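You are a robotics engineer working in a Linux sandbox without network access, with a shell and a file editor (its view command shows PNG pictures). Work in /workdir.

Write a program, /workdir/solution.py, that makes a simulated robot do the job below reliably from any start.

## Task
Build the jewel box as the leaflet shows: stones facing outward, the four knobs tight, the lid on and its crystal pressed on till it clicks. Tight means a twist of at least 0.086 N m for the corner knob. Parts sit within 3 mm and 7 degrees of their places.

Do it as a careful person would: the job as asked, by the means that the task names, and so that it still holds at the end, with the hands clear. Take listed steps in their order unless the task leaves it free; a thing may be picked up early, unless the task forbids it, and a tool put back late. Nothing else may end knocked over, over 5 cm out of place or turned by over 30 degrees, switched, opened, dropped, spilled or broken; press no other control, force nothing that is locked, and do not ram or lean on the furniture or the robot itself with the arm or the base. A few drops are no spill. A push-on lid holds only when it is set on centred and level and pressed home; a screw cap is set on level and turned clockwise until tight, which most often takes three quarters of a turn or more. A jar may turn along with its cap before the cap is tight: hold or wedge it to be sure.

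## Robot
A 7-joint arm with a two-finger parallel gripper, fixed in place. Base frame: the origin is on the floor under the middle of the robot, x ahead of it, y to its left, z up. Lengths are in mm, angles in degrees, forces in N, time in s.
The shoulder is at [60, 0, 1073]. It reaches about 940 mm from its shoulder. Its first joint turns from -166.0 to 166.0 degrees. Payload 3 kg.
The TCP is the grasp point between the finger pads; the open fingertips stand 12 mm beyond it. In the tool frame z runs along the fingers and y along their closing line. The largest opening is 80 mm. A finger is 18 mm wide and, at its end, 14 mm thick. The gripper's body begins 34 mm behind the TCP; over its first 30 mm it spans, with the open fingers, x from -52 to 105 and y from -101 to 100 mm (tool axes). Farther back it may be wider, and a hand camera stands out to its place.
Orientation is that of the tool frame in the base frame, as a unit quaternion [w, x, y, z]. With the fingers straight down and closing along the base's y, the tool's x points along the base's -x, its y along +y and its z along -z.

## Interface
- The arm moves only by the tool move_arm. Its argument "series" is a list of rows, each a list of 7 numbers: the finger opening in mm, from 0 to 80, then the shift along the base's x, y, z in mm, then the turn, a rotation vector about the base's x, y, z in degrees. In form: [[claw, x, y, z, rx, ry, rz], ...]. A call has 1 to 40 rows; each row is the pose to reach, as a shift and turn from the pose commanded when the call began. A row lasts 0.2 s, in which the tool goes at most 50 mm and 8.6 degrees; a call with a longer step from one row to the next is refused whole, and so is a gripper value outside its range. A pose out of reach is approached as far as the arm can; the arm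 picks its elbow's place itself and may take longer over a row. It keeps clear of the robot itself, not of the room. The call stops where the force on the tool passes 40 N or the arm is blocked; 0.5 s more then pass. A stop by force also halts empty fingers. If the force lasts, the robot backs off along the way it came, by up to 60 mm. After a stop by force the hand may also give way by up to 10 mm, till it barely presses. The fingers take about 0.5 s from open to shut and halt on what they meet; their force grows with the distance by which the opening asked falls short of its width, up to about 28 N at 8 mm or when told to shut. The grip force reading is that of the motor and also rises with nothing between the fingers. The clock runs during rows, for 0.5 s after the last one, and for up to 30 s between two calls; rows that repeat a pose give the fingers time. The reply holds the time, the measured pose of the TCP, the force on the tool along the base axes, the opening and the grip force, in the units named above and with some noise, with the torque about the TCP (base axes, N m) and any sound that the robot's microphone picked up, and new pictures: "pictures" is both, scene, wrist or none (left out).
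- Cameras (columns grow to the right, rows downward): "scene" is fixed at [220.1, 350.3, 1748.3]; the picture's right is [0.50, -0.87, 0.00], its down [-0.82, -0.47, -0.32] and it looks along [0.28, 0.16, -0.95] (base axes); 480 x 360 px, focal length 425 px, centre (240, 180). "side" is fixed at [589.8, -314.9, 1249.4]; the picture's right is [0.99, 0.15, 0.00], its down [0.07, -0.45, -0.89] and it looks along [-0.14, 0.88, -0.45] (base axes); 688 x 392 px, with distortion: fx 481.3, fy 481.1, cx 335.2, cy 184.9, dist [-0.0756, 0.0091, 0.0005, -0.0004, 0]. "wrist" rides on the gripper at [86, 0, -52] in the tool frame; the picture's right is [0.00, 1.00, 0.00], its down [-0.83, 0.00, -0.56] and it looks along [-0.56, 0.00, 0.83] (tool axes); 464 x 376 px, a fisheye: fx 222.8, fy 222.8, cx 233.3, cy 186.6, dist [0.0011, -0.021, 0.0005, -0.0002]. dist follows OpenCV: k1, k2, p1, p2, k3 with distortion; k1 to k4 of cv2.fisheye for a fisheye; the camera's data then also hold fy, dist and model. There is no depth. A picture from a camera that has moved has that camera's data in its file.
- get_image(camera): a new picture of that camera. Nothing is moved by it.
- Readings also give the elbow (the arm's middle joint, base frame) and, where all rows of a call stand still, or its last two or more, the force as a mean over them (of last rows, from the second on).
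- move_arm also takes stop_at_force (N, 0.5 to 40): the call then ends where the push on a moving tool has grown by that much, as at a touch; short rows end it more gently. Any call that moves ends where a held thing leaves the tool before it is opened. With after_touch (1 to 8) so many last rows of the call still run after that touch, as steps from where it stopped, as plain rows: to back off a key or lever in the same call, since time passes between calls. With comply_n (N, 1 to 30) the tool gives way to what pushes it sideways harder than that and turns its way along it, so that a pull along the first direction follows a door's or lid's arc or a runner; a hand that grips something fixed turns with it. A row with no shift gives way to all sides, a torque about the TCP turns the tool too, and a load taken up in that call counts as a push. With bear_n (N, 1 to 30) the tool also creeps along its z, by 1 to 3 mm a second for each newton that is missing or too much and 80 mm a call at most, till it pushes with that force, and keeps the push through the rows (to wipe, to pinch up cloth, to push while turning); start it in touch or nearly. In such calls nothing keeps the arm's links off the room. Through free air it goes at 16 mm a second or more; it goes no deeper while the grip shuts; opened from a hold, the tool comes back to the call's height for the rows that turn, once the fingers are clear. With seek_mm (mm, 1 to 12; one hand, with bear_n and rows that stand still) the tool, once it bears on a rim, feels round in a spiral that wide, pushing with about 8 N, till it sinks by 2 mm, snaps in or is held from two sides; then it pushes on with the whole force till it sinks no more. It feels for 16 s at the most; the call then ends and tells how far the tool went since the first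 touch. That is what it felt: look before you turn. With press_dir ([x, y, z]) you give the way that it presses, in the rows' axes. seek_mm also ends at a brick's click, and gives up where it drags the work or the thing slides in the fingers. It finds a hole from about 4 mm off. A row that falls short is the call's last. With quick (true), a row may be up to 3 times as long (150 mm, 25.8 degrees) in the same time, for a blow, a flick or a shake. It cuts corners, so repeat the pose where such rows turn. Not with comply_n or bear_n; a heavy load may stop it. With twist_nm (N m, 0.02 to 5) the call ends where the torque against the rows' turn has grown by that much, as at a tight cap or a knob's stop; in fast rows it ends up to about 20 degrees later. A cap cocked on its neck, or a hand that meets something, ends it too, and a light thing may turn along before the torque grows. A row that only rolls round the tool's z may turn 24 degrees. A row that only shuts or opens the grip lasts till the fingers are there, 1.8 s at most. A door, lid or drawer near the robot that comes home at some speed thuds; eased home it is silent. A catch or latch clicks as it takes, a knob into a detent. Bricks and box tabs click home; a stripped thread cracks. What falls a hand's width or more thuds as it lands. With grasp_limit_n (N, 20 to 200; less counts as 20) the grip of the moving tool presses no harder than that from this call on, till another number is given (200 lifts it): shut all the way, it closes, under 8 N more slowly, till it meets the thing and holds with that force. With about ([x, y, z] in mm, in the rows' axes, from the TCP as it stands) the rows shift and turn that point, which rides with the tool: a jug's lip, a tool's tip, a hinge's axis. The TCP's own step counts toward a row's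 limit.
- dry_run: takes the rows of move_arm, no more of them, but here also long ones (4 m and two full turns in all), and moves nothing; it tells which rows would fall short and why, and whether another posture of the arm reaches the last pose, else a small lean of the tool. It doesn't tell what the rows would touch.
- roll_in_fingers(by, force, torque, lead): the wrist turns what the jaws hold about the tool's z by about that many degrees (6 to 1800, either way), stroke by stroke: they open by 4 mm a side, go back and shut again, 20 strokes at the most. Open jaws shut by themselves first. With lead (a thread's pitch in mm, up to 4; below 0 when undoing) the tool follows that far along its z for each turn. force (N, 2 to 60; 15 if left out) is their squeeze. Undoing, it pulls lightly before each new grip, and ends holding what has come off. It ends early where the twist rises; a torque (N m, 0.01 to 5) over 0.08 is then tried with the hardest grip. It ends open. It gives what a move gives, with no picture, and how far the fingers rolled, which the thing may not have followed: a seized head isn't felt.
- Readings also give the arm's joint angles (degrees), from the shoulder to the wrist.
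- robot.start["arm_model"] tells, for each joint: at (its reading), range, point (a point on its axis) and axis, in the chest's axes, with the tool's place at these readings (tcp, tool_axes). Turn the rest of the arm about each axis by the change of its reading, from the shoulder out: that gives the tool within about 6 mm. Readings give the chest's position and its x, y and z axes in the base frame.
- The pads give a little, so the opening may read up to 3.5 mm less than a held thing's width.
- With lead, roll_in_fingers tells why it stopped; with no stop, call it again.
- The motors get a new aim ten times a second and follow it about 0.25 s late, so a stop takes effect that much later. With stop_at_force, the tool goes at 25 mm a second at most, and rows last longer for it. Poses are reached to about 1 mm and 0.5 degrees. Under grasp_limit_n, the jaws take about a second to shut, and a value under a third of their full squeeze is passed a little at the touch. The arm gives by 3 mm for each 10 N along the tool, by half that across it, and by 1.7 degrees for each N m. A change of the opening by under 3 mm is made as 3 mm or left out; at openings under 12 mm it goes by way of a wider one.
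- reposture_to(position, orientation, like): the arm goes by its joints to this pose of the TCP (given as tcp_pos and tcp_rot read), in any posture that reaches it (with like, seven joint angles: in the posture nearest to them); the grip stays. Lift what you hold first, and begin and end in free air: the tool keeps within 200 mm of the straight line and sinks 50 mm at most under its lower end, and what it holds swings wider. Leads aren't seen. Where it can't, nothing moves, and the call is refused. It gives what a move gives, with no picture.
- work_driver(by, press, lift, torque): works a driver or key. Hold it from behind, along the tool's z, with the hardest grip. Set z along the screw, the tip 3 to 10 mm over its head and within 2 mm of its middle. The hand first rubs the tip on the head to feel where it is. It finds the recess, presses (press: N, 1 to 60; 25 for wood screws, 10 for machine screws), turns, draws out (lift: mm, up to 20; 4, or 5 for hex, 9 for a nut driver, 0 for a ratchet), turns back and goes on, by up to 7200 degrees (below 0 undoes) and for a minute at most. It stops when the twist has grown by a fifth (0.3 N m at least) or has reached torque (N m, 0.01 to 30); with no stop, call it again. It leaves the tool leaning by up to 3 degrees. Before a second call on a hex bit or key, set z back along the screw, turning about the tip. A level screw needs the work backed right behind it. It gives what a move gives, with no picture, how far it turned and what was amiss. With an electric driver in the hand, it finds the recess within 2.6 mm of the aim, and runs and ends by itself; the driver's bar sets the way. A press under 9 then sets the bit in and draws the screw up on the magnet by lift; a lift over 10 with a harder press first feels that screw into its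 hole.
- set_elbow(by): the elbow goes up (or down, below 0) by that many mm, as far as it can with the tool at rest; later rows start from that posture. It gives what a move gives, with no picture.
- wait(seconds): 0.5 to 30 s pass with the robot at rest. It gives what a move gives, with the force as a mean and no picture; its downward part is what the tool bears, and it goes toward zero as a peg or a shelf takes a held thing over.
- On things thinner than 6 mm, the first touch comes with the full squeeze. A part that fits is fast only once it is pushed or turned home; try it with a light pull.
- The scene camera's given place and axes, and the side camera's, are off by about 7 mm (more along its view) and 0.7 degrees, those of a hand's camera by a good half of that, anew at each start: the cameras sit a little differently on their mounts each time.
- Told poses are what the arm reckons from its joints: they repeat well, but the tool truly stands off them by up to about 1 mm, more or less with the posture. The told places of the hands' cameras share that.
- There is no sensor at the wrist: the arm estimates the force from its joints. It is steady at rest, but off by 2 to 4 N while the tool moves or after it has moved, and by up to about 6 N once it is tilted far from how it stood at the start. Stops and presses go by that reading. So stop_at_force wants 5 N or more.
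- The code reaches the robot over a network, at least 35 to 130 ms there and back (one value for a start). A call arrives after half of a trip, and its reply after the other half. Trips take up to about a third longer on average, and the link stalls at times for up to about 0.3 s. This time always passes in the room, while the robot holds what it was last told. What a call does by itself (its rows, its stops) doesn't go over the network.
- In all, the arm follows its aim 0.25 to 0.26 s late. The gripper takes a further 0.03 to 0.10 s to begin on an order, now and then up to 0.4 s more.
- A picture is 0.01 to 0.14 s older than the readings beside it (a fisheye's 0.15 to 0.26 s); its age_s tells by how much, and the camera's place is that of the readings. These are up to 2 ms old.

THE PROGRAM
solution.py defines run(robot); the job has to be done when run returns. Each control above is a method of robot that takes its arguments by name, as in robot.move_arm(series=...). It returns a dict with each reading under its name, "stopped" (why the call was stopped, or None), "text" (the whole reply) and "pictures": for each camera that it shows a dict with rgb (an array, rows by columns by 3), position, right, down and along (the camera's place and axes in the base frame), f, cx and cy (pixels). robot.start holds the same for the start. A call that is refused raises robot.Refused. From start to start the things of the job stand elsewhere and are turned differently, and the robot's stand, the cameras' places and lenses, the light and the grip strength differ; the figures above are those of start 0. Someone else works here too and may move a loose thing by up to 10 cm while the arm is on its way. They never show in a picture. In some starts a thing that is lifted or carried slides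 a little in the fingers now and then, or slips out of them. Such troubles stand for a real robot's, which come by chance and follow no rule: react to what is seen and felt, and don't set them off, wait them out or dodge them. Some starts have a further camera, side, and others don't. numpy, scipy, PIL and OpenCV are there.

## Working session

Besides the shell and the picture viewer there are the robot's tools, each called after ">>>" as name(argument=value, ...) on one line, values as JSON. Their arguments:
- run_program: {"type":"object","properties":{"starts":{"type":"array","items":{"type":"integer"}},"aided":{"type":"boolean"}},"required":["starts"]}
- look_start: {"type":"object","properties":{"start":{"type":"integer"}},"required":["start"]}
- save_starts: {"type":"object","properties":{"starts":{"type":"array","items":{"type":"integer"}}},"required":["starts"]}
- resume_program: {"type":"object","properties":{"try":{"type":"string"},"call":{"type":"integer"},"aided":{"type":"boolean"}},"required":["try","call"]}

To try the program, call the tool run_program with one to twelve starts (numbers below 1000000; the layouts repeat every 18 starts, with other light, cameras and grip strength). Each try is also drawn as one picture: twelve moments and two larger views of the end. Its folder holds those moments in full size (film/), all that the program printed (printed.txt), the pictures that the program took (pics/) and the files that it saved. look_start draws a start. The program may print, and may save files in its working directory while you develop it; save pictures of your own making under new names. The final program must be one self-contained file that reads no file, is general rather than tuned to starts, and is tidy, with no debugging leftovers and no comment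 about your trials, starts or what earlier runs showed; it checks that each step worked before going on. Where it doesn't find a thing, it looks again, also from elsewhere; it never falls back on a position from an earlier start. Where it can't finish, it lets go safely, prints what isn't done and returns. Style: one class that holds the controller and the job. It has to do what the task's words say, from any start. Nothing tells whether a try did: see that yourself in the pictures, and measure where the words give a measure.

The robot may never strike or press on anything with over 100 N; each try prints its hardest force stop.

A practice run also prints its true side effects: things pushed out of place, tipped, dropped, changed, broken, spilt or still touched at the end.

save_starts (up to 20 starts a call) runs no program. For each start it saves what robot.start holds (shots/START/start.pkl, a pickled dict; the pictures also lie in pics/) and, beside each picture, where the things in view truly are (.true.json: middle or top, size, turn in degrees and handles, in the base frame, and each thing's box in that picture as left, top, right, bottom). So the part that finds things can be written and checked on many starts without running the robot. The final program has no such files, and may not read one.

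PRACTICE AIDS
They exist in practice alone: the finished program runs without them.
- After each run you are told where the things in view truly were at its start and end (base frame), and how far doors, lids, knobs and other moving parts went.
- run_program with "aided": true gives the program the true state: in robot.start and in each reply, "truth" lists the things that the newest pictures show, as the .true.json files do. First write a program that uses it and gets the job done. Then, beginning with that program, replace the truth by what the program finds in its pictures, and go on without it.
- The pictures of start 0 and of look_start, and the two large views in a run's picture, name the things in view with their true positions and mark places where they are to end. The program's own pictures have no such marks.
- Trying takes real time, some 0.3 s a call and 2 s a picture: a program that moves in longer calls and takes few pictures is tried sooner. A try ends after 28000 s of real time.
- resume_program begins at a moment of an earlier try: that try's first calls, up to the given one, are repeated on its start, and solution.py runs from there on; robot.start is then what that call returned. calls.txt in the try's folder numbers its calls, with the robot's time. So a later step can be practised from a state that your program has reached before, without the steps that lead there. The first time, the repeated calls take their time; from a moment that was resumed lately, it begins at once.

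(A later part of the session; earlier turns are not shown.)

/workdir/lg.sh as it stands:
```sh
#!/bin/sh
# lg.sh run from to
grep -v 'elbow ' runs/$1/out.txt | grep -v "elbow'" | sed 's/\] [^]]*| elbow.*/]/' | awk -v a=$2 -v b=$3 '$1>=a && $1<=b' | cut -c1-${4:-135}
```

>>> run_program(starts=[1800,1801,1803,1805,1808,1809,1811,1813,1815,1817])

```text
start 1800: the program ran to its end; ended at 1756 s after 421 calls; force stops 0; side effects: none; picture: runs/019_start1800/film.png
truly, at the start (base frame, mm): marble base middle [531.0, 544.0, 791.0], turned -145.0 degrees; corner post middle [613.0, 471.0, 776.0], turned 47.0 degrees; corner post middle [562.0, 353.0, 776.0], turned 106.0 degrees; corner post middle [476.0, 423.0, 776.0], turned -133.0 degrees; corner post middle [742.0, 240.0, 750.0], turned 171.0 degrees; long panel middle [282.0, 572.0, 776.0], turned -44.0 degrees; short panel middle [248.0, 731.0, 776.0], turned -44.0 degrees; long panel middle [345.0, 637.0, 776.0], turned -44.0 degrees; short panel middle [311.0, 796.0, 776.0], turned -44.0 degrees; long divider middle [408.0, 701.0, 770.0], turned -44.0 degrees; short divider middle [186.0, 667.0, 770.0], turned -44.0 degrees; jewel box lid middle [373.0, 446.0, 762.0], turned -64.0 degrees; top frame middle [726.0, 378.0, 763.0], turned -44.0 degrees; corner knob middle [634.0, 318.0, 758.0], turned 12.0 degrees; corner knob middle [677.0, 291.0, 758.0], turned -36.0 degrees; corner knob middle [462.0, 290.0, 750.0], turned 106.0 degrees
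truly, at the end (base frame, mm): marble base middle [530.0, 542.0, 791.0], turned -144.0 degrees; corner post middle [551.0, 607.0, 793.0], turned -145.0 degrees; corner post middle [509.0, 476.0, 793.0], turned 35.0 degrees; corner post middle [461.0, 542.0, 793.0], turned -54.0 degrees; corner post middle [600.0, 541.0, 793.0], turned 126.0 degrees; long panel middle [506.0, 575.0, 793.0], turned -144.0 degrees; short panel middle [576.0, 574.0, 793.0], turned 126.0 degrees; long panel middle [554.0, 508.0, 793.0], turned 36.0 degrees; short panel middle [485.0, 509.0, 793.0], turned -54.0 degrees; long divider middle [530.0, 542.0, 787.0], turned -144.0 degrees; short divider middle [530.0, 541.0, 787.0], turned -54.0 degrees; jewel box lid middle [530.0, 542.0, 836.0], turned 36.0 degrees; top frame middle [530.0, 541.0, 824.0], turned -144.0 degrees; corner knob middle [552.0, 608.0, 837.0], turned 43.0 degrees; corner knob middle [461.0, 542.0, 837.0], turned -6.0 degrees; corner knob middle [600.0, 541.0, 837.0], turned 40.0 degrees
Setback: there is no way to take the short panel.
Setback: the lid slipped out of the fingers.
The jewel box is built.
time 1755.8 2848

start 1801: the program ran to its end; ended at 1623 s after 397 calls; force stops 0; side effects: none; picture: runs/019_start1801/film.png
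truly, at the start (base frame, mm): marble base middle [429.0, 350.0, 791.0], turned -42.0 degrees; corner post middle [555.0, 250.0, 776.0], turned 107.0 degrees; corner post middle [600.0, 29.0, 776.0], turned 48.0 degrees; corner post middle [404.0, 95.0, 776.0], turned -161.0 degrees; corner post middle [497.0, 89.0, 776.0], turned 95.0 degrees; long panel middle [193.0, 335.0, 776.0], turned -42.0 degrees; short panel middle [153.0, 493.0, 776.0], turned -42.0 degrees; long panel middle [253.0, 402.0, 776.0], turned -42.0 degrees; short panel middle [214.0, 559.0, 776.0], turned -42.0 degrees; long divider middle [314.0, 468.0, 770.0], turned -42.0 degrees; short divider middle [93.0, 426.0, 770.0], turned -42.0 degrees; jewel box lid middle [307.0, 264.0, 762.0], turned -57.0 degrees; top frame middle [642.0, 157.0, 763.0], turned -42.0 degrees; corner knob middle [383.0, 215.0, 758.0], turned -130.0 degrees; corner knob middle [566.0, 326.0, 758.0], turned -104.0 degrees; corner knob middle [561.0, -9.0, 758.0], turned 170.0 degrees
truly, at the end (base frame, mm): marble base middle [430.0, 350.0, 791.0], turned -43.0 degrees; corner post middle [498.0, 341.0, 793.0], turned 137.0 degrees; corner post middle [443.0, 282.0, 793.0], turned 46.0 degrees; corner post middle [418.0, 418.0, 793.0], turned -133.0 degrees; corner post middle [361.0, 358.0, 793.0], turned -42.0 degrees; long panel middle [458.0, 379.0, 793.0], turned 137.0 degrees; short panel middle [390.0, 388.0, 793.0], turned -133.0 degrees; long panel middle [403.0, 320.0, 793.0], turned -43.0 degrees; short panel middle [471.0, 312.0, 793.0], turned 47.0 degrees; long divider middle [431.0, 349.0, 787.0], turned -43.0 degrees; short divider middle [431.0, 350.0, 787.0], turned -133.0 degrees; jewel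 box lid middle [430.0, 351.0, 836.0], turned -43.0 degrees; top frame middle [430.0, 350.0, 824.0], turned -43.0 degrees; corner knob middle [417.0, 418.0, 837.0], turned -83.0 degrees; corner knob middle [361.0, 358.0, 837.0], turned -150.0 degrees; corner knob middle [442.0, 282.0, 837.0], turned -17.0 degrees
The jewel box is built.
time 1623.2 2840

start 1803: the program ran to its end; ended at 1601 s after 370 calls; force stops 1, the hardest at 40 N; side effects: none; picture: runs/019_start1803/film.png
truly, at the start (base frame, mm): marble base middle [496.0, 458.0, 791.0], turned -44.0 degrees; corner post middle [656.0, 170.0, 776.0], turned 41.0 degrees; corner post middle [618.0, 501.0, 768.0], turned 18.0 degrees; corner post middle [598.0, 252.0, 776.0], turned 53.0 degrees; corner post middle [326.0, 399.0, 776.0], turned 37.0 degrees; long panel middle [259.0, 450.0, 776.0], turned -44.0 degrees; short panel middle [224.0, 608.0, 776.0], turned -44.0 degrees; long panel middle [321.0, 515.0, 776.0], turned -44.0 degrees; short panel middle [286.0, 673.0, 776.0], turned -44.0 degrees; long divider middle [384.0, 580.0, 770.0], turned -44.0 degrees; short divider middle [162.0, 543.0, 770.0], turned -44.0 degrees; jewel box lid middle [388.0, 293.0, 762.0], turned 96.0 degrees; top frame middle [703.0, 259.0, 763.0], turned -44.0 degrees; corner knob middle [565.0, 511.0, 750.0], turned 135.0 degrees; corner knob middle [646.0, 131.0, 758.0], turned -38.0 degrees; corner knob middle [535.0, 245.0, 758.0], turned 151.0 degrees
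truly, at the end (base frame, mm): marble base middle [496.0, 458.0, 791.0], turned -44.0 degrees; corner post middle [507.0, 389.0, 793.0], turned 46.0 degrees; corner post middle [565.0, 448.0, 793.0], turned 136.0 degrees; corner post middle [428.0, 468.0, 793.0], turned -45.0 degrees; corner post middle [485.0, 526.0, 793.0], turned -134.0 degrees; long panel middle [525.0, 487.0, 793.0], turned 136.0 degrees; short panel middle [457.0, 497.0, 793.0], turned -134.0 degrees; long panel middle [468.0, 428.0, 793.0], turned -45.0 degrees; short panel middle [537.0, 419.0, 793.0], turned 46.0 degrees; long divider middle [496.0, 458.0, 787.0], turned -44.0 degrees; short divider middle [496.0, 459.0, 787.0], turned -134.0 degrees; jewel box lid middle [497.0, 459.0, 836.0], turned -44.0 degrees; top frame middle [497.0, 458.0, 824.0], turned -44.0 degrees; corner knob middle [427.0, 468.0, 837.0], turned 177.0 degrees; corner knob middle [507.0, 389.0, 837.0], turned -95.0 degrees; corner knob middle [565.0, 448.0, 837.0], turned -133.0 degrees
The jewel box is built.
time 1601.2 2685

start 1805: the program ran to its end; ended at 1923 s after 665 calls; force stops 2, the hardest at 40 N; side effects: none; picture: runs/019_start1805/film.png
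truly, at the start (base frame, mm): marble base middle [335.0, 464.0, 791.0], turned -48.0 degrees; corner post middle [340.0, 91.0, 750.0], turned -61.0 degrees; corner post middle [284.0, 279.0, 776.0], turned 28.0 degrees; corner post middle [180.0, 321.0, 776.0], turned -15.0 degrees; corner post middle [358.0, 198.0, 776.0], turned -85.0 degrees; long panel middle [99.0, 472.0, 776.0], turned -48.0 degrees; short panel middle [74.0, 632.0, 776.0], turned -48.0 degrees; long panel middle [165.0, 532.0, 776.0], turned -48.0 degrees; short panel middle [141.0, 693.0, 776.0], turned -48.0 degrees; long divider middle [232.0, 593.0, 770.0], turned -48.0 degrees; short divider middle [8.0, 571.0, 770.0], turned -48.0 degrees; jewel box lid middle [224.0, 363.0, 762.0], turned -48.0 degrees; top frame middle [529.0, 251.0, 763.0], turned -48.0 degrees; corner knob middle [479.0, 179.0, 758.0], turned -89.0 degrees; corner knob middle [432.0, 484.0, 750.0], turned 115.0 degrees; corner knob middle [366.0, 128.0, 758.0], turned -132.0 degrees
truly, at the end (base frame, mm): marble base middle [335.0, 464.0, 791.0], turned -48.0 degrees; corner post middle [340.0, 91.0, 750.0], turned -61.0 degrees; corner post middle [403.0, 450.0, 793.0], turned 132.0 degrees; corner post middle [328.0, 533.0, 793.0], turned -138.0 degrees; corner post middle [267.0, 478.0, 793.0], turned -48.0 degrees; long panel middle [99.0, 472.0, 776.0], turned -48.0 degrees; short panel middle [74.0, 632.0, 776.0], turned -48.0 degrees; long panel middle [165.0, 532.0, 776.0], turned -48.0 degrees; short panel middle [141.0, 693.0, 776.0], turned -48.0 degrees; long divider middle [232.0, 593.0, 770.0], turned -48.0 degrees; short divider middle [8.0, 571.0, 770.0], turned -48.0 degrees; jewel box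 lid middle [225.0, 363.0, 762.0], turned -48.0 degrees; top frame middle [529.0, 251.0, 763.0], turned -48.0 degrees; corner knob middle [479.0, 179.0, 758.0], turned -89.0 degrees; corner knob middle [474.0, 122.0, 758.0], turned -64.0 degrees; corner knob middle [460.0, 307.0, 758.0], turned -43.0 degrees
Setback: the post does not come to stand.
Setback: the post does not come to stand.
Setback: the post does not come to stand.
Setback: the post does not come to stand.
Setback: the post does not come to stand.
Setback: the post does not come to stand.
Not done: post, long panel, long panel, short panel, short panel, long divider, short divider, frame, knob, knob, knob, knob, lid, crystal.
time 1922.7 1819

start 1808: the program ran to its end; ended at 1765 s after 427 calls; force stops 0; side effects: none; picture: runs/019_start1808/film.png
truly, at the start (base frame, mm): marble base middle [343.0, 449.0, 791.0], turned -45.0 degrees; corner post middle [339.0, 246.0, 776.0], turned 23.0 degrees; corner post middle [451.0, 349.0, 776.0], turned 73.0 degrees; corner post middle [404.0, 194.0, 776.0], turned 148.0 degrees; corner post middle [307.0, 365.0, 776.0], turned -14.0 degrees; long panel middle [106.0, 446.0, 776.0], turned -45.0 degrees; short panel middle [75.0, 605.0, 776.0], turned -45.0 degrees; long panel middle [170.0, 510.0, 776.0], turned -45.0 degrees; short panel middle [138.0, 669.0, 776.0], turned -45.0 degrees; long divider middle [234.0, 573.0, 770.0], turned -45.0 degrees; short divider middle [11.0, 542.0, 770.0], turned -45.0 degrees; jewel box lid middle [341.0, 125.0, 759.0], turned 129.0 degrees; top frame middle [547.0, 246.0, 763.0], turned -45.0 degrees; corner knob middle [105.0, 368.0, 750.0], turned 93.0 degrees; corner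 knob middle [229.0, 231.0, 749.0], turned 157.0 degrees; corner knob middle [560.0, 73.0, 749.0], turned 56.0 degrees
truly, at the end (base frame, mm): marble base middle [343.0, 447.0, 791.0], turned -46.0 degrees; corner post middle [275.0, 458.0, 793.0], turned -45.0 degrees; corner post middle [335.0, 515.0, 793.0], turned -137.0 degrees; corner post middle [353.0, 377.0, 793.0], turned 44.0 degrees; corner post middle [412.0, 434.0, 793.0], turned 134.0 degrees; long panel middle [373.0, 475.0, 793.0], turned 134.0 degrees; short panel middle [305.0, 487.0, 793.0], turned -136.0 degrees; long panel middle [315.0, 418.0, 793.0], turned -46.0 degrees; short panel middle [383.0, 406.0, 793.0], turned 44.0 degrees; long divider middle [343.0, 447.0, 787.0], turned -46.0 degrees; short divider middle [344.0, 447.0, 787.0], turned -136.0 degrees; jewel box lid middle [339.0, 123.0, 759.0], turned 131.0 degrees; top frame middle [343.0, 447.0, 824.0], turned -46.0 degrees; corner knob middle [412.0, 435.0, 837.0], turned 177.0 degrees; corner knob middle [275.0, 458.0, 837.0], turned 99.0 degrees; corner knob middle [353.0, 378.0, 837.0], turned 14.0 degrees
Setback: there is no way to take the lid.
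Setback: there is no way to take the lid.
Setback: there is no way to take the lid.
Setback: there is no way to take the lid.
Setback: there is no way to take the lid.
Setback: there is no way to take the lid.
Not done: lid, crystal.
time 1765.5 2836

start 1809: the program ran to its end; ended at 423 s after 139 calls; force stops 0; side effects: none; picture: runs/019_start1809/film.png
truly, at the start (base frame, mm): marble base middle [511.0, 449.0, 791.0], turned 70.0 degrees; corner post middle [476.0, 287.0, 776.0], turned -150.0 degrees; corner post middle [655.0, 68.0, 750.0], turned 43.0 degrees; corner post middle [302.0, 579.0, 776.0], turned -3.0 degrees; corner post middle [516.0, 211.0, 776.0], turned -167.0 degrees; long panel middle [247.0, 460.0, 776.0], turned -45.0 degrees; short panel middle [216.0, 620.0, 776.0], turned -45.0 degrees; long panel middle [311.0, 524.0, 776.0], turned -45.0 degrees; short panel middle [280.0, 683.0, 776.0], turned -45.0 degrees; long divider middle [375.0, 587.0, 770.0], turned -45.0 degrees; short divider middle [152.0, 556.0, 770.0], turned -45.0 degrees; jewel box lid middle [349.0, 347.0, 762.0], turned -108.0 degrees; top frame middle [686.0, 258.0, 763.0], turned -45.0 degrees; corner knob middle [385.0, 223.0, 749.0], turned -71.0 degrees; corner knob middle [653.0, 167.0, 758.0], turned -35.0 degrees; corner knob middle [544.0, 133.0, 758.0], turned -55.0 degrees
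truly, at the end (base frame, mm): marble base middle [511.0, 449.0, 791.0], turned 70.0 degrees; corner post middle [447.0, 328.0, 758.0], turned -138.0 degrees; corner post middle [531.0, 383.0, 793.0], turned 71.0 degrees; corner post middle [454.0, 410.0, 793.0], turned -19.0 degrees; corner post middle [492.0, 515.0, 793.0], turned -110.0 degrees; long panel middle [247.0, 460.0, 776.0], turned -45.0 degrees; short panel middle [216.0, 620.0, 776.0], turned -45.0 degrees; long panel middle [311.0, 524.0, 776.0], turned -45.0 degrees; short panel middle [280.0, 683.0, 776.0], turned -45.0 degrees; long divider middle [375.0, 587.0, 770.0], turned -45.0 degrees; short divider middle [152.0, 556.0, 770.0], turned -45.0 degrees; jewel box lid middle [349.0, 347.0, 762.0], turned -108.0 degrees; top frame middle [686.0, 258.0, 763.0], turned -45.0 degrees; corner knob middle [385.0, 223.0, 749.0], turned -71.0 degrees; corner knob middle [610.0, 217.0, 758.0], turned -23.0 degrees; corner knob middle [544.0, 133.0, 758.0], turned -55.0 degrees
Setback: the post slipped out of the fingers.
Setback: the post slipped out of the fingers.
Setback: there is no way to take the post.
Setback: there is no way to take the post.
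Setback: there is no way to take the post.
Setback: there is no way to take the post.
Setback: there is no way to take the post.
Setback: there is no way to take the post.
Setback: there is no way to take the post.
Not done: post, long panel, long panel, short panel, short panel, long divider, short divider, frame, knob, knob, knob, knob, lid, crystal.
time 422.9 466

start 1811: the program ran to its end; ended at 1910 s after 446 calls; force stops 3, the hardest at 47 N; side effects: none; picture: runs/019_start1811/film.png
truly, at the start (base frame, mm): marble base middle [368.0, 435.0, 791.0], turned -43.0 degrees; corner post middle [511.0, 100.0, 776.0], turned -63.0 degrees; corner post middle [477.0, 184.0, 776.0], turned 105.0 degrees; corner post middle [312.0, 581.0, 776.0], turned 163.0 degrees; corner post middle [434.0, 90.0, 776.0], turned 144.0 degrees; long panel middle [132.0, 424.0, 776.0], turned -43.0 degrees; short panel middle [94.0, 582.0, 776.0], turned -43.0 degrees; long panel middle [193.0, 490.0, 776.0], turned -43.0 degrees; short panel middle [156.0, 648.0, 776.0], turned -43.0 degrees; long divider middle [255.0, 555.0, 770.0], turned -43.0 degrees; short divider middle [33.0, 516.0, 770.0], turned -43.0 degrees; jewel box lid middle [174.0, 313.0, 761.0], turned 50.0 degrees; top frame middle [579.0, 239.0, 763.0], turned -43.0 degrees; corner knob middle [367.0, 239.0, 758.0], turned -88.0 degrees; corner knob middle [240.0, 283.0, 758.0], turned -4.0 degrees; corner knob middle [567.0, 122.0, 758.0], turned -89.0 degrees
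truly, at the end (base frame, mm): marble base middle [365.0, 432.0, 791.0], turned -42.0 degrees; corner post middle [378.0, 364.0, 793.0], turned 48.0 degrees; corner post middle [351.0, 500.0, 793.0], turned -133.0 degrees; corner post middle [434.0, 424.0, 793.0], turned 137.0 degrees; corner post middle [296.0, 439.0, 793.0], turned -38.0 degrees; long panel middle [393.0, 462.0, 793.0], turned 138.0 degrees; short panel middle [323.0, 471.0, 793.0], turned -132.0 degrees; long panel middle [337.0, 402.0, 793.0], turned -43.0 degrees; short panel middle [407.0, 394.0, 793.0], turned 47.0 degrees; long divider middle [365.0, 432.0, 787.0], turned -43.0 degrees; short divider middle [365.0, 432.0, 787.0], turned -132.0 degrees; jewel box lid middle [365.0, 432.0, 836.0], turned -43.0 degrees; top frame middle [364.0, 432.0, 824.0], turned -43.0 degrees; corner knob middle [296.0, 439.0, 837.0], turned -56.0 degrees; corner knob middle [351.0, 500.0, 837.0], turned 140.0 degrees; corner knob middle [379.0, 364.0, 837.0], turned 27.0 degrees
Setback: the long panel does not go into its place.
Setback: the long panel does not go into its place.
Setback: the long panel does not go into its place.
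Setback: the long panel does not go into its place.
Setback: the arm stopped on its way: stopped in row 1: the force on the tool passed its limit at 46 N (the readings are from after the stop); the commanded pose is now the measured one.
The jewel box is built.
time 1909.6 3954

start 1813: the program ran to its end; ended at 1331 s after 480 calls; force stops 0; side effects: none; picture: runs/019_start1813/film.png
truly, at the start (base frame, mm): marble base middle [308.0, 555.0, 791.0], turned -45.0 degrees; corner post middle [153.0, 526.0, 776.0], turned 125.0 degrees; corner post middle [403.0, 608.0, 750.0], turned 89.0 degrees; corner post middle [276.0, 712.0, 768.0], turned -18.0 degrees; corner post middle [278.0, 402.0, 776.0], turned -53.0 degrees; long panel middle [71.0, 552.0, 776.0], turned -45.0 degrees; short panel middle [39.0, 711.0, 776.0], turned -45.0 degrees; long panel middle [134.0, 615.0, 776.0], turned -45.0 degrees; short panel middle [103.0, 774.0, 776.0], turned -45.0 degrees; long divider middle [198.0, 679.0, 770.0], turned -45.0 degrees; short divider middle [-25.0, 647.0, 770.0], turned -45.0 degrees; jewel box lid middle [382.0, 204.0, 762.0], turned 40.0 degrees; top frame middle [511.0, 351.0, 763.0], turned -45.0 degrees; corner knob middle [132.0, 477.0, 758.0], turned -146.0 degrees; corner knob middle [202.0, 617.0, 758.0], turned -91.0 degrees; corner knob middle [286.0, 258.0, 750.0], turned -116.0 degrees
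truly, at the end (base frame, mm): marble base middle [259.0, 522.0, 791.0], turned -33.0 degrees; corner post middle [329.0, 526.0, 793.0], turned 147.0 degrees; corner post middle [325.0, 612.0, 758.0], turned 30.0 degrees; corner post middle [190.0, 518.0, 793.0], turned -33.0 degrees; corner post middle [234.0, 587.0, 793.0], turned -123.0 degrees; long panel middle [70.0, 551.0, 776.0], turned -45.0 degrees; short panel middle [38.0, 710.0, 776.0], turned -45.0 degrees; long panel middle [134.0, 615.0, 776.0], turned -45.0 degrees; short panel middle [102.0, 774.0, 776.0], turned -45.0 degrees; long divider middle [197.0, 678.0, 770.0], turned -45.0 degrees; short divider middle [-26.0, 646.0, 770.0], turned -45.0 degrees; jewel box lid middle [381.0, 203.0, 762.0], turned 40.0 degrees; top frame middle [511.0, 351.0, 763.0], turned -45.0 degrees; corner knob middle [131.0, 476.0, 758.0], turned -146.0 degrees; corner knob middle [201.0, 617.0, 758.0], turned -91.0 degrees; corner knob middle [286.0, 258.0, 750.0], turned -116.0 degrees
Setback: the base is not to be found.
Setback: there is no way to take the post.
Setback: the post does not come to stand.
Setback: the post does not come to stand.
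Setback: the post does not come to stand.
Setback: the post does not come to stand.
Setback: the post does not come to stand.
Not done: post, long panel, long panel, short panel, short panel, long divider, short divider, frame, knob, knob, knob, knob, lid, crystal.
time 1331.0 1449

start 1815: the program ran to its end; ended at 1607 s after 367 calls; force stops 0; side effects: none; picture: runs/019_start1815/film.png
truly, at the start (base frame, mm): marble base middle [454.0, 575.0, 791.0], turned -132.0 degrees; corner post middle [597.0, 526.0, 768.0], turned 86.0 degrees; corner post middle [499.0, 247.0, 776.0], turned 153.0 degrees; corner post middle [341.0, 744.0, 776.0], turned -170.0 degrees; corner post middle [458.0, 270.0, 776.0], turned 120.0 degrees; long panel middle [187.0, 566.0, 776.0], turned -46.0 degrees; short panel middle [157.0, 726.0, 776.0], turned -46.0 degrees; long panel middle [252.0, 629.0, 776.0], turned -46.0 degrees; short panel middle [222.0, 789.0, 776.0], turned -46.0 degrees; long divider middle [316.0, 692.0, 770.0], turned -46.0 degrees; short divider middle [93.0, 663.0, 770.0], turned -46.0 degrees; jewel box lid middle [318.0, 411.0, 762.0], turned -134.0 degrees; top frame middle [625.0, 361.0, 763.0], turned -46.0 degrees; corner knob middle [480.0, 342.0, 758.0], turned 42.0 degrees; corner knob middle [511.0, 451.0, 758.0], turned -172.0 degrees; corner knob middle [682.0, 429.0, 750.0], turned -68.0 degrees
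truly, at the end (base frame, mm): marble base middle [454.0, 574.0, 791.0], turned -132.0 degrees; corner post middle [462.0, 644.0, 793.0], turned -132.0 degrees; corner post middle [523.0, 589.0, 793.0], turned 138.0 degrees; corner post middle [387.0, 560.0, 793.0], turned -42.0 degrees; corner post middle [447.0, 505.0, 793.0], turned 47.0 degrees; long panel middle [425.0, 602.0, 793.0], turned -132.0 degrees; short panel middle [418.0, 533.0, 793.0], turned -42.0 degrees; long panel middle [486.0, 547.0, 793.0], turned 48.0 degrees; short panel middle [493.0, 616.0, 793.0], turned 138.0 degrees; long divider middle [455.0, 575.0, 787.0], turned -132.0 degrees; short divider middle [455.0, 575.0, 787.0], turned -42.0 degrees; jewel box lid middle [455.0, 576.0, 836.0], turned -132.0 degrees; top frame middle [454.0, 575.0, 824.0], turned -132.0 degrees; corner knob middle [386.0, 561.0, 837.0], turned -11.0 degrees; corner knob middle [461.0, 644.0, 837.0], turned 144.0 degrees; corner knob middle [522.0, 588.0, 837.0], turned 64.0 degrees
The jewel box is built.
time 1607.4 2522

start 1817: the program ran to its end; ended at 1729 s after 416 calls; force stops 0; side effects: none; picture: runs/019_start1817/film.png
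truly, at the start (base frame, mm): marble base middle [343.0, 520.0, 791.0], turned -45.0 degrees; corner post middle [518.0, 473.0, 768.0], turned 176.0 degrees; corner post middle [83.0, 491.0, 776.0], turned -121.0 degrees; corner post middle [485.0, 430.0, 776.0], turned 15.0 degrees; corner post middle [283.0, 646.0, 776.0], turned 140.0 degrees; long panel middle [106.0, 516.0, 776.0], turned -45.0 degrees; short panel middle [74.0, 675.0, 776.0], turned -45.0 degrees; long panel middle [170.0, 580.0, 776.0], turned -45.0 degrees; short panel middle [138.0, 739.0, 776.0], turned -45.0 degrees; long divider middle [233.0, 644.0, 770.0], turned -45.0 degrees; short divider middle [10.0, 612.0, 770.0], turned -45.0 degrees; jewel box lid middle [174.0, 371.0, 761.0], turned 162.0 degrees; top frame middle [547.0, 316.0, 763.0], turned -45.0 degrees; corner knob middle [299.0, 401.0, 758.0], turned 117.0 degrees; corner knob middle [500.0, 522.0, 751.0], turned 62.0 degrees; corner knob middle [483.0, 265.0, 758.0], turned -96.0 degrees
truly, at the end (base frame, mm): marble base middle [341.0, 517.0, 791.0], turned -44.0 degrees; corner post middle [272.0, 526.0, 793.0], turned -44.0 degrees; corner post middle [353.0, 448.0, 793.0], turned 47.0 degrees; corner post middle [328.0, 585.0, 793.0], turned -133.0 degrees; corner post middle [409.0, 507.0, 793.0], turned 136.0 degrees; long panel middle [369.0, 546.0, 793.0], turned 136.0 degrees; short panel middle [301.0, 555.0, 793.0], turned -133.0 degrees; long panel middle [312.0, 487.0, 793.0], turned -44.0 degrees; short panel middle [380.0, 478.0, 793.0], turned 46.0 degrees; long divider middle [340.0, 517.0, 787.0], turned -44.0 degrees; short divider middle [340.0, 516.0, 787.0], turned -134.0 degrees; jewel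 box lid middle [341.0, 517.0, 836.0], turned 136.0 degrees; top frame middle [340.0, 517.0, 824.0], turned -44.0 degrees; corner knob middle [410.0, 507.0, 837.0], turned 156.0 degrees; corner knob middle [329.0, 585.0, 837.0], turned 60.0 degrees; corner knob middle [272.0, 526.0, 837.0], turned -63.0 degrees
The jewel box is built.
time 1728.7 2956
```

```bash
cd /workdir; sh lg.sh 019_start1805 0 520 150 | grep -v " base 0\|verify\| pre \| grip\| lower\|== \| shut " | head -50; grep '!!' runs/019_start18{03,05,11}/out.txt | grep -v "sank\|snap" | cut -c1-260
```

```text
  52 seen base True 0.82 moved 2 at [336.8 464.3 795.9] tilt 0 
  52 mount [ 4.1 -2.6  4.2 -0.2 -0.3  0.6] base at [335.3 463.8 790.6] tilt 0 parts 18 t 172 
  97 seen knob True 0.78 moved 1 at [431.8 483.4 750.5] tilt 0 
  97 regrasp 10.81 0.00 [14. 14.] 0 
  97 regrasp 10.81 0.00 [14. 14.] 0 
 157 seen post True 0.79 moved 1 at [283.6 278.3 775.6] tilt 0 
 157 plan 1.54 
 199 seen post True 0.76 moved 0 at [179.3 321.2 775.6] tilt 0 
 199 plan 2.31 
 242 seen post True 0.71 moved 1 at [358.4 197.8 775.6] tilt 0 
 242 plan 1.49 
 289 seen post True 0.90 moved 1 at [339.1  90.5 749.6] tilt 90 
 289 regrasp inf 90.00 None 0 
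 300 seen knob True 0.82 moved 1 at [365.4 127.4 758.3] tilt 0 
 300 regrasp 5.86 0.00 [0. 0.] 0 
 319 !! stopped in row 10: the force on the tool passed its limit at 40 N (the readings are from after the stop); the commanded pose is now the measur
 337 seen post True 0.89 moved 0 at [339.3  90.4 749.6] tilt 90 
 337 regrasp inf 90.00 None 0 
 347 seen knob True 0.83 moved 1 at [475.4 121.6 758.4] tilt 0 
 347 regrasp 2.30 0.00 [0. 0.] 0 
 382 seen post True 0.89 moved 0 at [339.3  90.4 749.6] tilt 90 
 382 regrasp inf 90.00 None 0 
 392 seen knob True 0.82 moved 0 at [473.9 120.8 758.2] tilt 0 
 392 regrasp 1.71 0.00 [0. 0.] 0 
 428 seen post True 0.90 moved 0 at [339.1  90.4 749.6] tilt 90 
 428 regrasp inf 90.00 None 0 
 438 seen knob True 0.82 moved 1 at [474.4 121.2 758.4] tilt 0 
 438 regrasp 1.68 0.00 [0. 0.] 0 
 474 seen post True 0.90 moved 0 at [339.2  90.3 749.6] tilt 90 
 474 regrasp inf 90.00 None 0 
 485 seen knob True 0.82 moved 0 at [475.  121.3 758.1] tilt 0 
 485 regrasp 1.70 0.00 [0. 0.] 0 
 520 seen post True 0.90 moved 0 at [339.1  90.4 749.6] tilt 90 
 520 regrasp inf 90.00 None 0 
runs/019_start1803/out.txt:1094 !! stopped in row 10: the force on the tool passed its limit at 40 N (the readings are from after the stop); the commanded pose is now the measured one None [537.  151.5 762.7] [-0.5 -3.4  0.3] [ 29.3  31.   -9.7 126.2  -1.9  35
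runs/019_start1805/out.txt: 319 !! stopped in row 10: the force on the tool passed its limit at 40 N (the readings are from after the stop); the commanded pose is now the measured one None [459.8 306.7 763. ] [-0.6  1.   1.5] [ -5.7  37.1  37.1 130.5 -50.9  27
runs/019_start1805/out.txt:1187 !! stopped in row 10: the force on the tool passed its limit at 40 N (the readings are from after the stop); the commanded pose is now the measured one None [474.5 122.1 762.7] [-1.4 -0.4  0.6] [   4.2   22.9    8.6  147.1  -18.
runs/019_start1811/out.txt:1792 !! stopped in row 8: the force on the tool passed its limit at 47 N (the readings are from after the stop); the commanded pose is now the measured one None [170.8 309.9 770.6] [-0.5 -0.3 -0.1] [ 33.9  16.6  29.9 157.4 -82.6  23.
runs/019_start1811/out.txt:1793 !! stopped in row 1: the force on the tool passed its limit at 46 N (the readings are from after the stop); the commanded pose is now the measured one None [170.6 309.8 770.6] [ 0.4 -0.4 -1.5] [ 33.9  16.6  29.9 157.5 -82.6  23.
runs/019_start1811/out.txt:1846 !! stopped in row 3: the force on the tool passed its limit at 40 N (the readings are from after the stop); the commanded pose is now the measured one None [364.5 431.8 845.2] [-0.2  1.2  0.2] [ 35.2  23.6  19.1 122.9  -7.5  46.
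```

```bash
cd /workdir && sh lg.sh 019_start1808 1620 1700 150 | grep -v "=="; echo; sh lg.sh 019_start1809 50 310 130 | grep -v " base 0\|verify\| pre \| lower\|== "; echo; sh lg.sh 019_start1813 0 620 130 | grep -v "verify\| pre \| lower\|== \| shut \|grip" | head -60
```

```text
1636 roll 900.00 None 842.40  
1658 roll 87.00 the twist at the wrist rose to the torque asked for 842.60  
1670 roll 22.00 the twist at the wrist rose to the torque asked for 842.60  
1677 probe -0.09 
1684 base 0.70 0.60 0.49 [ 0.  -1.3 -0.1] 
1684 verify 0.74 [-0.4 -1.3  1.5 -0.  -0.1 -0.2] 
1696 seen lid True 0.92 moved 2 at [338.5 122.7 759.1] tilt 9 
1696 plan inf 
1696 SETBACK there is no way to take the lid [376.8 140.  835.2] [ 26.8  -1.   -3.1 165.5  -1.   15.6  65.8] , 15.6, 65.8]

  56 seen base True 0.76 moved 2 at [510.7 452.  785.2] tilt 0 
  56 mount [-1.4 -1.9 -9.6 -0.   0.4 -0.3] base at [511.4 448.9 790.7] tilt 0 parts 18 t 178 
  98 seen post True 0.75 moved 0 at [476.2 287.5 775.7] tilt 0 
  98 plan 0.20 
 108 shut 20.00 20 0.01 
 109 !! stopped in row 7: the held thing left the tool; the commanded pose is now the measured one None [476.2 287.4 860. ] [-1.6 
 109 SETBACK the post slipped out of the fingers [476.2 287.4 860. ] [ 34.   13.9   0.6 136.4  -0.6  29.7 -85.5] , -130.0] | chest
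 126 seen post True 0.74 moved 3 at [476.7 284.6 775.7] tilt 0 
 126 plan 0.20 
 135 shut 20.00 20 0.81 
 139 !! stopped in row 5: the held thing left the tool; the commanded pose is now the measured one None [481.3 365.2 905.1] [-2.3 
 139 SETBACK the post slipped out of the fingers [481.3 365.2 905.1] [ 31.3  15.5   9.7 125.2  -4.2  39.9 -91.3] 0] | chest positi
 156 seen post True 0.68 moved 54 at [447.2 327.9 757.7] tilt 90 
 156 SETBACK there is no way to take the post [480.8 365.4 878.5] [  18.1   19.7   22.7  125.6  -12.7   36.8 -166.3] 36.8, -166.3]
 169 seen post True 0.74 moved 2 at [516.7 210.5 775.7] tilt 0 
 169 plan 0.20 
 178 shut 20.00 20 0.51 
 183 grip 0.00 0.91 0.91 
 211 seen post True 0.79 moved 3 at [301.9 579.1 775.7] tilt 0 
 211 plan 0.20 
 221 shut 20.00 20 -0.09 
 226 grip 0.00 0.87 0.87 
 256 seen post True 0.70 moved 4 at [653.8  69.  749.7] tilt 90 
 256 regrasp 3.66 90.00 [14. 76.] 0 
 268 shut 20.00 20.00 -0.01 
 294 seen post True 0.73 moved 1 at [609.9 117.1 775.7] tilt 0 
 294 plan 0.57 
 306 shut 20.00 20 0.71 

  58 seen base True 0.62 moved 33 at [291.7 550.4 752.3] tilt 0 
 101 seen base True 0.58 moved 25 at [294.2 548.3 752.3] tilt 0 
 151 seen base True 0.67 moved 36 at [263.9 517.7 752.3] tilt 0 
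 196 seen base True 0.63 moved 25 at [251.5 522.  752.3] tilt 0 
 215 SETBACK the base is not to be found [213.  470.9 929.9] [  63.9    1.2    8.5  143.2  -12.5   27.9 -135. ]  27.9, -135.0]
 260 seen base True 0.69 moved 13 at [258.  523.3 754.1] tilt 0 
 260 mount [-1.   5.   4.2 -0.2 -0.4  0.1] base at [259.5 522.3 791. ] tilt 0 parts 18 t 328 
 307 seen post True 0.90 moved 1 at [403.7 607.3 750. ] tilt 90 
 307 regrasp inf 90.00 None 0 
 322 seen post True 0.78 moved 1 at [152.5 525.5 776. ] tilt 0 
 322 plan 1.44 
 332 base 0.95 0.79 0.62 [-0.2  0.1 -0. ] 
 350 base 0.88 0.70 0.59 [ 0.4 -0.   0.1] 
 361 seen post True 0.79 moved 0 at [277.6 401.8 776. ] tilt 0 
 361 plan 0.21 
 376 base 0.94 0.80 0.62 [-0.1 -0.3  0.1] 
 394 base 0.87 0.70 0.56 [0.3 0.1 0. ] 
 412 seen post True 0.74 moved 1 at [276.8 712.2 768.7] tilt 0 
 412 plan 0.20 
 430 base 0.91 0.75 0.59 [-0.5  0.1  0.1] 
 448 base 0.85 0.70 0.55 [ 0.5  0.2 -0. ] 
 460 seen post True 0.89 moved 0 at [403.7 607.4 750. ] tilt 90 
 460 SETBACK there is no way to take the post [383.8 572.7 820. ] [ 88.9  44.  -31.5 100.4  31.6  44.6  46.1]  44.6, 46.1]
 472 seen post True 0.91 moved 0 at [403.8 607.5 750. ] tilt 90 
 472 regrasp 49.86 90.00 [27. 27.] 8 
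 503 seen post True 0.86 moved 1 at [324.5 611.4 758. ] tilt 90 
 503 regrasp 46.23 90.00 [14. 14.] 56 
 532 seen post True 0.85 moved 1 at [324.9 612.5 758. ] tilt 90 
 532 regrasp 46.23 90.00 [14. 14.] 54 
 560 seen post True 0.86 moved 0 at [325.  611.5 758. ] tilt 90 
 560 regrasp 46.23 90.00 [14. 14.] 59 
 588 seen post True 0.86 moved 0 at [325.5 612.7 758. ] tilt 90 
 588 regrasp 46.23 90.00 [14. 14.] 54 
 616 seen post True 0.87 moved 0 at [324.8 612.2 758. ] tilt 90 
 616 regrasp 46.23 90.00 [14. 14.] 53 
```

```bash
cd /workdir && wc -l src/*.py && cat mk.sh lg.sh ed.py dbg.py x5.py
```

```text
   99 src/a_geom.py
  229 src/b_shapes.py
  219 src/c_vision.py
  285 src/c_with_search.py
  102 src/d_arm.py
  158 src/e_job.py
  714 src/f_builder.py
 1806 total
#!/bin/sh
cat /workdir/src/*.py /workdir/dbg.py /workdir/$1 > /workdir/solution.py && python -m py_compile /workdir/solution.py
#!/bin/sh
# lg.sh run from to
grep -v 'elbow ' runs/$1/out.txt | grep -v "elbow'" | sed 's/\] [^]]*| elbow.*/]/' | awk -v a=$2 -v b=$3 '$1>=a && $1<=b' | cut -c1-${4:-135}
class F:
    def __init__(s,p): s.p='/workdir/src/'+p; s.s=open(s.p).read()
    def sub(s,a,b):
        assert s.s.count(a)==1,(s.s.count(a),a); s.s=s.s.replace(a,b); s.w()
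    def span(s,a,b,new):
        i=s.s.index(a); j=s.s.index(b,i) if b else len(s.s); s.s=s.s[:i]+new+s.s[j:]; s.w()
    def w(s): open(s.p,'w').write(s.s)


import pickle, time, traceback
np.set_printoptions(precision=1, suppress=True, linewidth=200)
KIND={'marble base':'base','corner post':'post','top frame':'frame','jewel box lid':'lid','corner knob':'knob'}
class Debug(Builder):
    quiet=False
    def __init__(self, robot):
        super().__init__(robot); self.log=[]; self.tag='start'; self.truth=robot.start.get('truth') or []; self.t0=time.time(); self.states=[]; self.fresh=True
    def take_reply(self, reply, resync=False):
        if reply.get('truth'): self.truth=reply['truth']
        if reply.get('heard') or (reply['stopped'] and 'as was asked' not in reply['stopped'] and 'twist' not in reply['stopped']) or 'out of reach' in reply['text'] and not self.quiet:
            self.reply=reply; self.note('!!',reply['stopped'],reply.get('heard'),reply['tcp_pos'],reply['wrist_force'],reply['joint angles'],[l for l in reply['text'].split('\n') if 'reach' in l])
        super().take_reply(reply, resync)
    def view(self):
        v=super().view(); l=self.reply
        self.log.append(dict(name=self.tag,time=l['time'],pic=dict(l['pictures']['wrist']),p=l['tcp_pos'],q=l['tcp_rot'],j=l['joint angles'],opening=l['opening'],truth=l.get('truth'),mount=self.mount,gains=self.gains,
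            mat=self.mat.pose.copy(),things=[(t.kind,t.pose.copy(),t is self.held) for t in [self.leaflet,*self.parts]],seats=[None]+[t.seat for t in self.parts]))
        return v
    def vs(self,t):
        c=[u for u in self.truth if KIND.get(u['name'],u['name'])==t.kind and np.linalg.norm(middle(t)-u['centre'])<40]
        if not c: return 'at %s tilt %.0f'%(middle(t),tilt(t))
        u=min(c,key=lambda u:np.linalg.norm(middle(t)-u['centre']))
        return '%s yaw %.1f tilt %.0f/%d'%(middle(t)-u['centre'],wrap(bearing(t.pose[:3,0])-u['yaw'],180 if t.kind in('base','frame','lid') else 360),tilt(t),u['tilt'])
    def remeasure(self,part,views):
        old=part.pose; ok=super().remeasure(part,views)
        self.note('seen',part.kind,ok,getattr(part,'score',0),'moved %.0f'%np.linalg.norm(middle(part)-apply(old,part.shape.middle)),self.vs(part))
        return ok
    def take_stock(self,n):
        self.note('STOCK',n); super().take_stock(n); self.note('stock',[p.kind for p in self.parts if p.seat is None])
    def find_base(self):
        self.note('FINDBASE'); super().find_base()
    def prepare(self):
        if not self.fresh: return
        super().prepare()
        self.note('mount',difference(self.mount,np.eye(4)),'base',self.vs(self.base),'parts',len(self.parts),'t',round(time.time()-self.t0))
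    def mount_part(self,kind,seat):
        k=[i for i,(a,b) in enumerate(STEPS) if b is seat][0]
        p=self.part_in(kind,seat)
        if not self.fresh and p and p.fast and k<self.first: return
        self.tag='%s:%d'%(kind,k); self.note('==',self.tag,'t',round(time.time()-self.t0)); self.states.append(dict(self.state(),step=k))
        super().mount_part(kind,seat)
    def note(self,*words):
        f=lambda w: '%.2f'%w if isinstance(w,(float,np.floating)) else str(np.array(w) if isinstance(w,list) else w).replace('\n',' | ')
        extra=' TRUE '+self.vs(self.held) if self.held and words[0] in ('grip','lower') and self.truth else ''
        print('%4.0f'%self.reply['time'],*map(f,words),extra,file=OUT,flush=True)
    def state(self):
        return dict(time=self.reply['time'],arm=self.arm,aim=self.aim,opening=self.opening,mount=self.mount,gains=self.gains,mat=self.mat.pose.copy(),leaflet=self.leaflet.pose,
            parts=[(p.kind,p.pose.copy(),p.seat,p.fast) for p in self.parts])
    def restore(self,s):
        for k in ('arm','aim','opening','mount','gains'): setattr(self,k,s[k])
        self.mat=make_thing('mat',s['mat']); self.leaflet=make_thing('leaflet',s['leaflet']); self.parts=[]
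        for k,T,seat,*fast in s['parts']: p=make_thing(k,T); p.seat=seat; p.fast=fast[0] if fast else seat is not None; self.parts.append(p)
        self.base=self.mat.base=self.parts[0]; self.fresh=False; self.first=s['step']
    def resume(self):
        if self.robot.start['time']>0:
            S=pickle.load(open('/workdir/resume.pkl','rb'))
            if isinstance(S,dict): S=[dict(s,step=k) for k,s in S.items()]
            self.restore(min(S,key=lambda s:abs(s['time']-self.robot.start['time'])))
    def finish(self):
        pickle.dump(self.states,open('states.pkl','wb')); pickle.dump(self.log,open('log.pkl','wb'))
        print('time',self.reply['time'],round(time.time()-self.t0))
OUT=open('out.txt','w')
Debug.make_room=lambda self: Builder.make_room(self) if self.fresh else None
def run(robot):
    b=Debug(robot)
    try: b.resume(); b.build()
    except Exception: traceback.print_exc(file=OUT); print('CRASH')
    b.finish()
```

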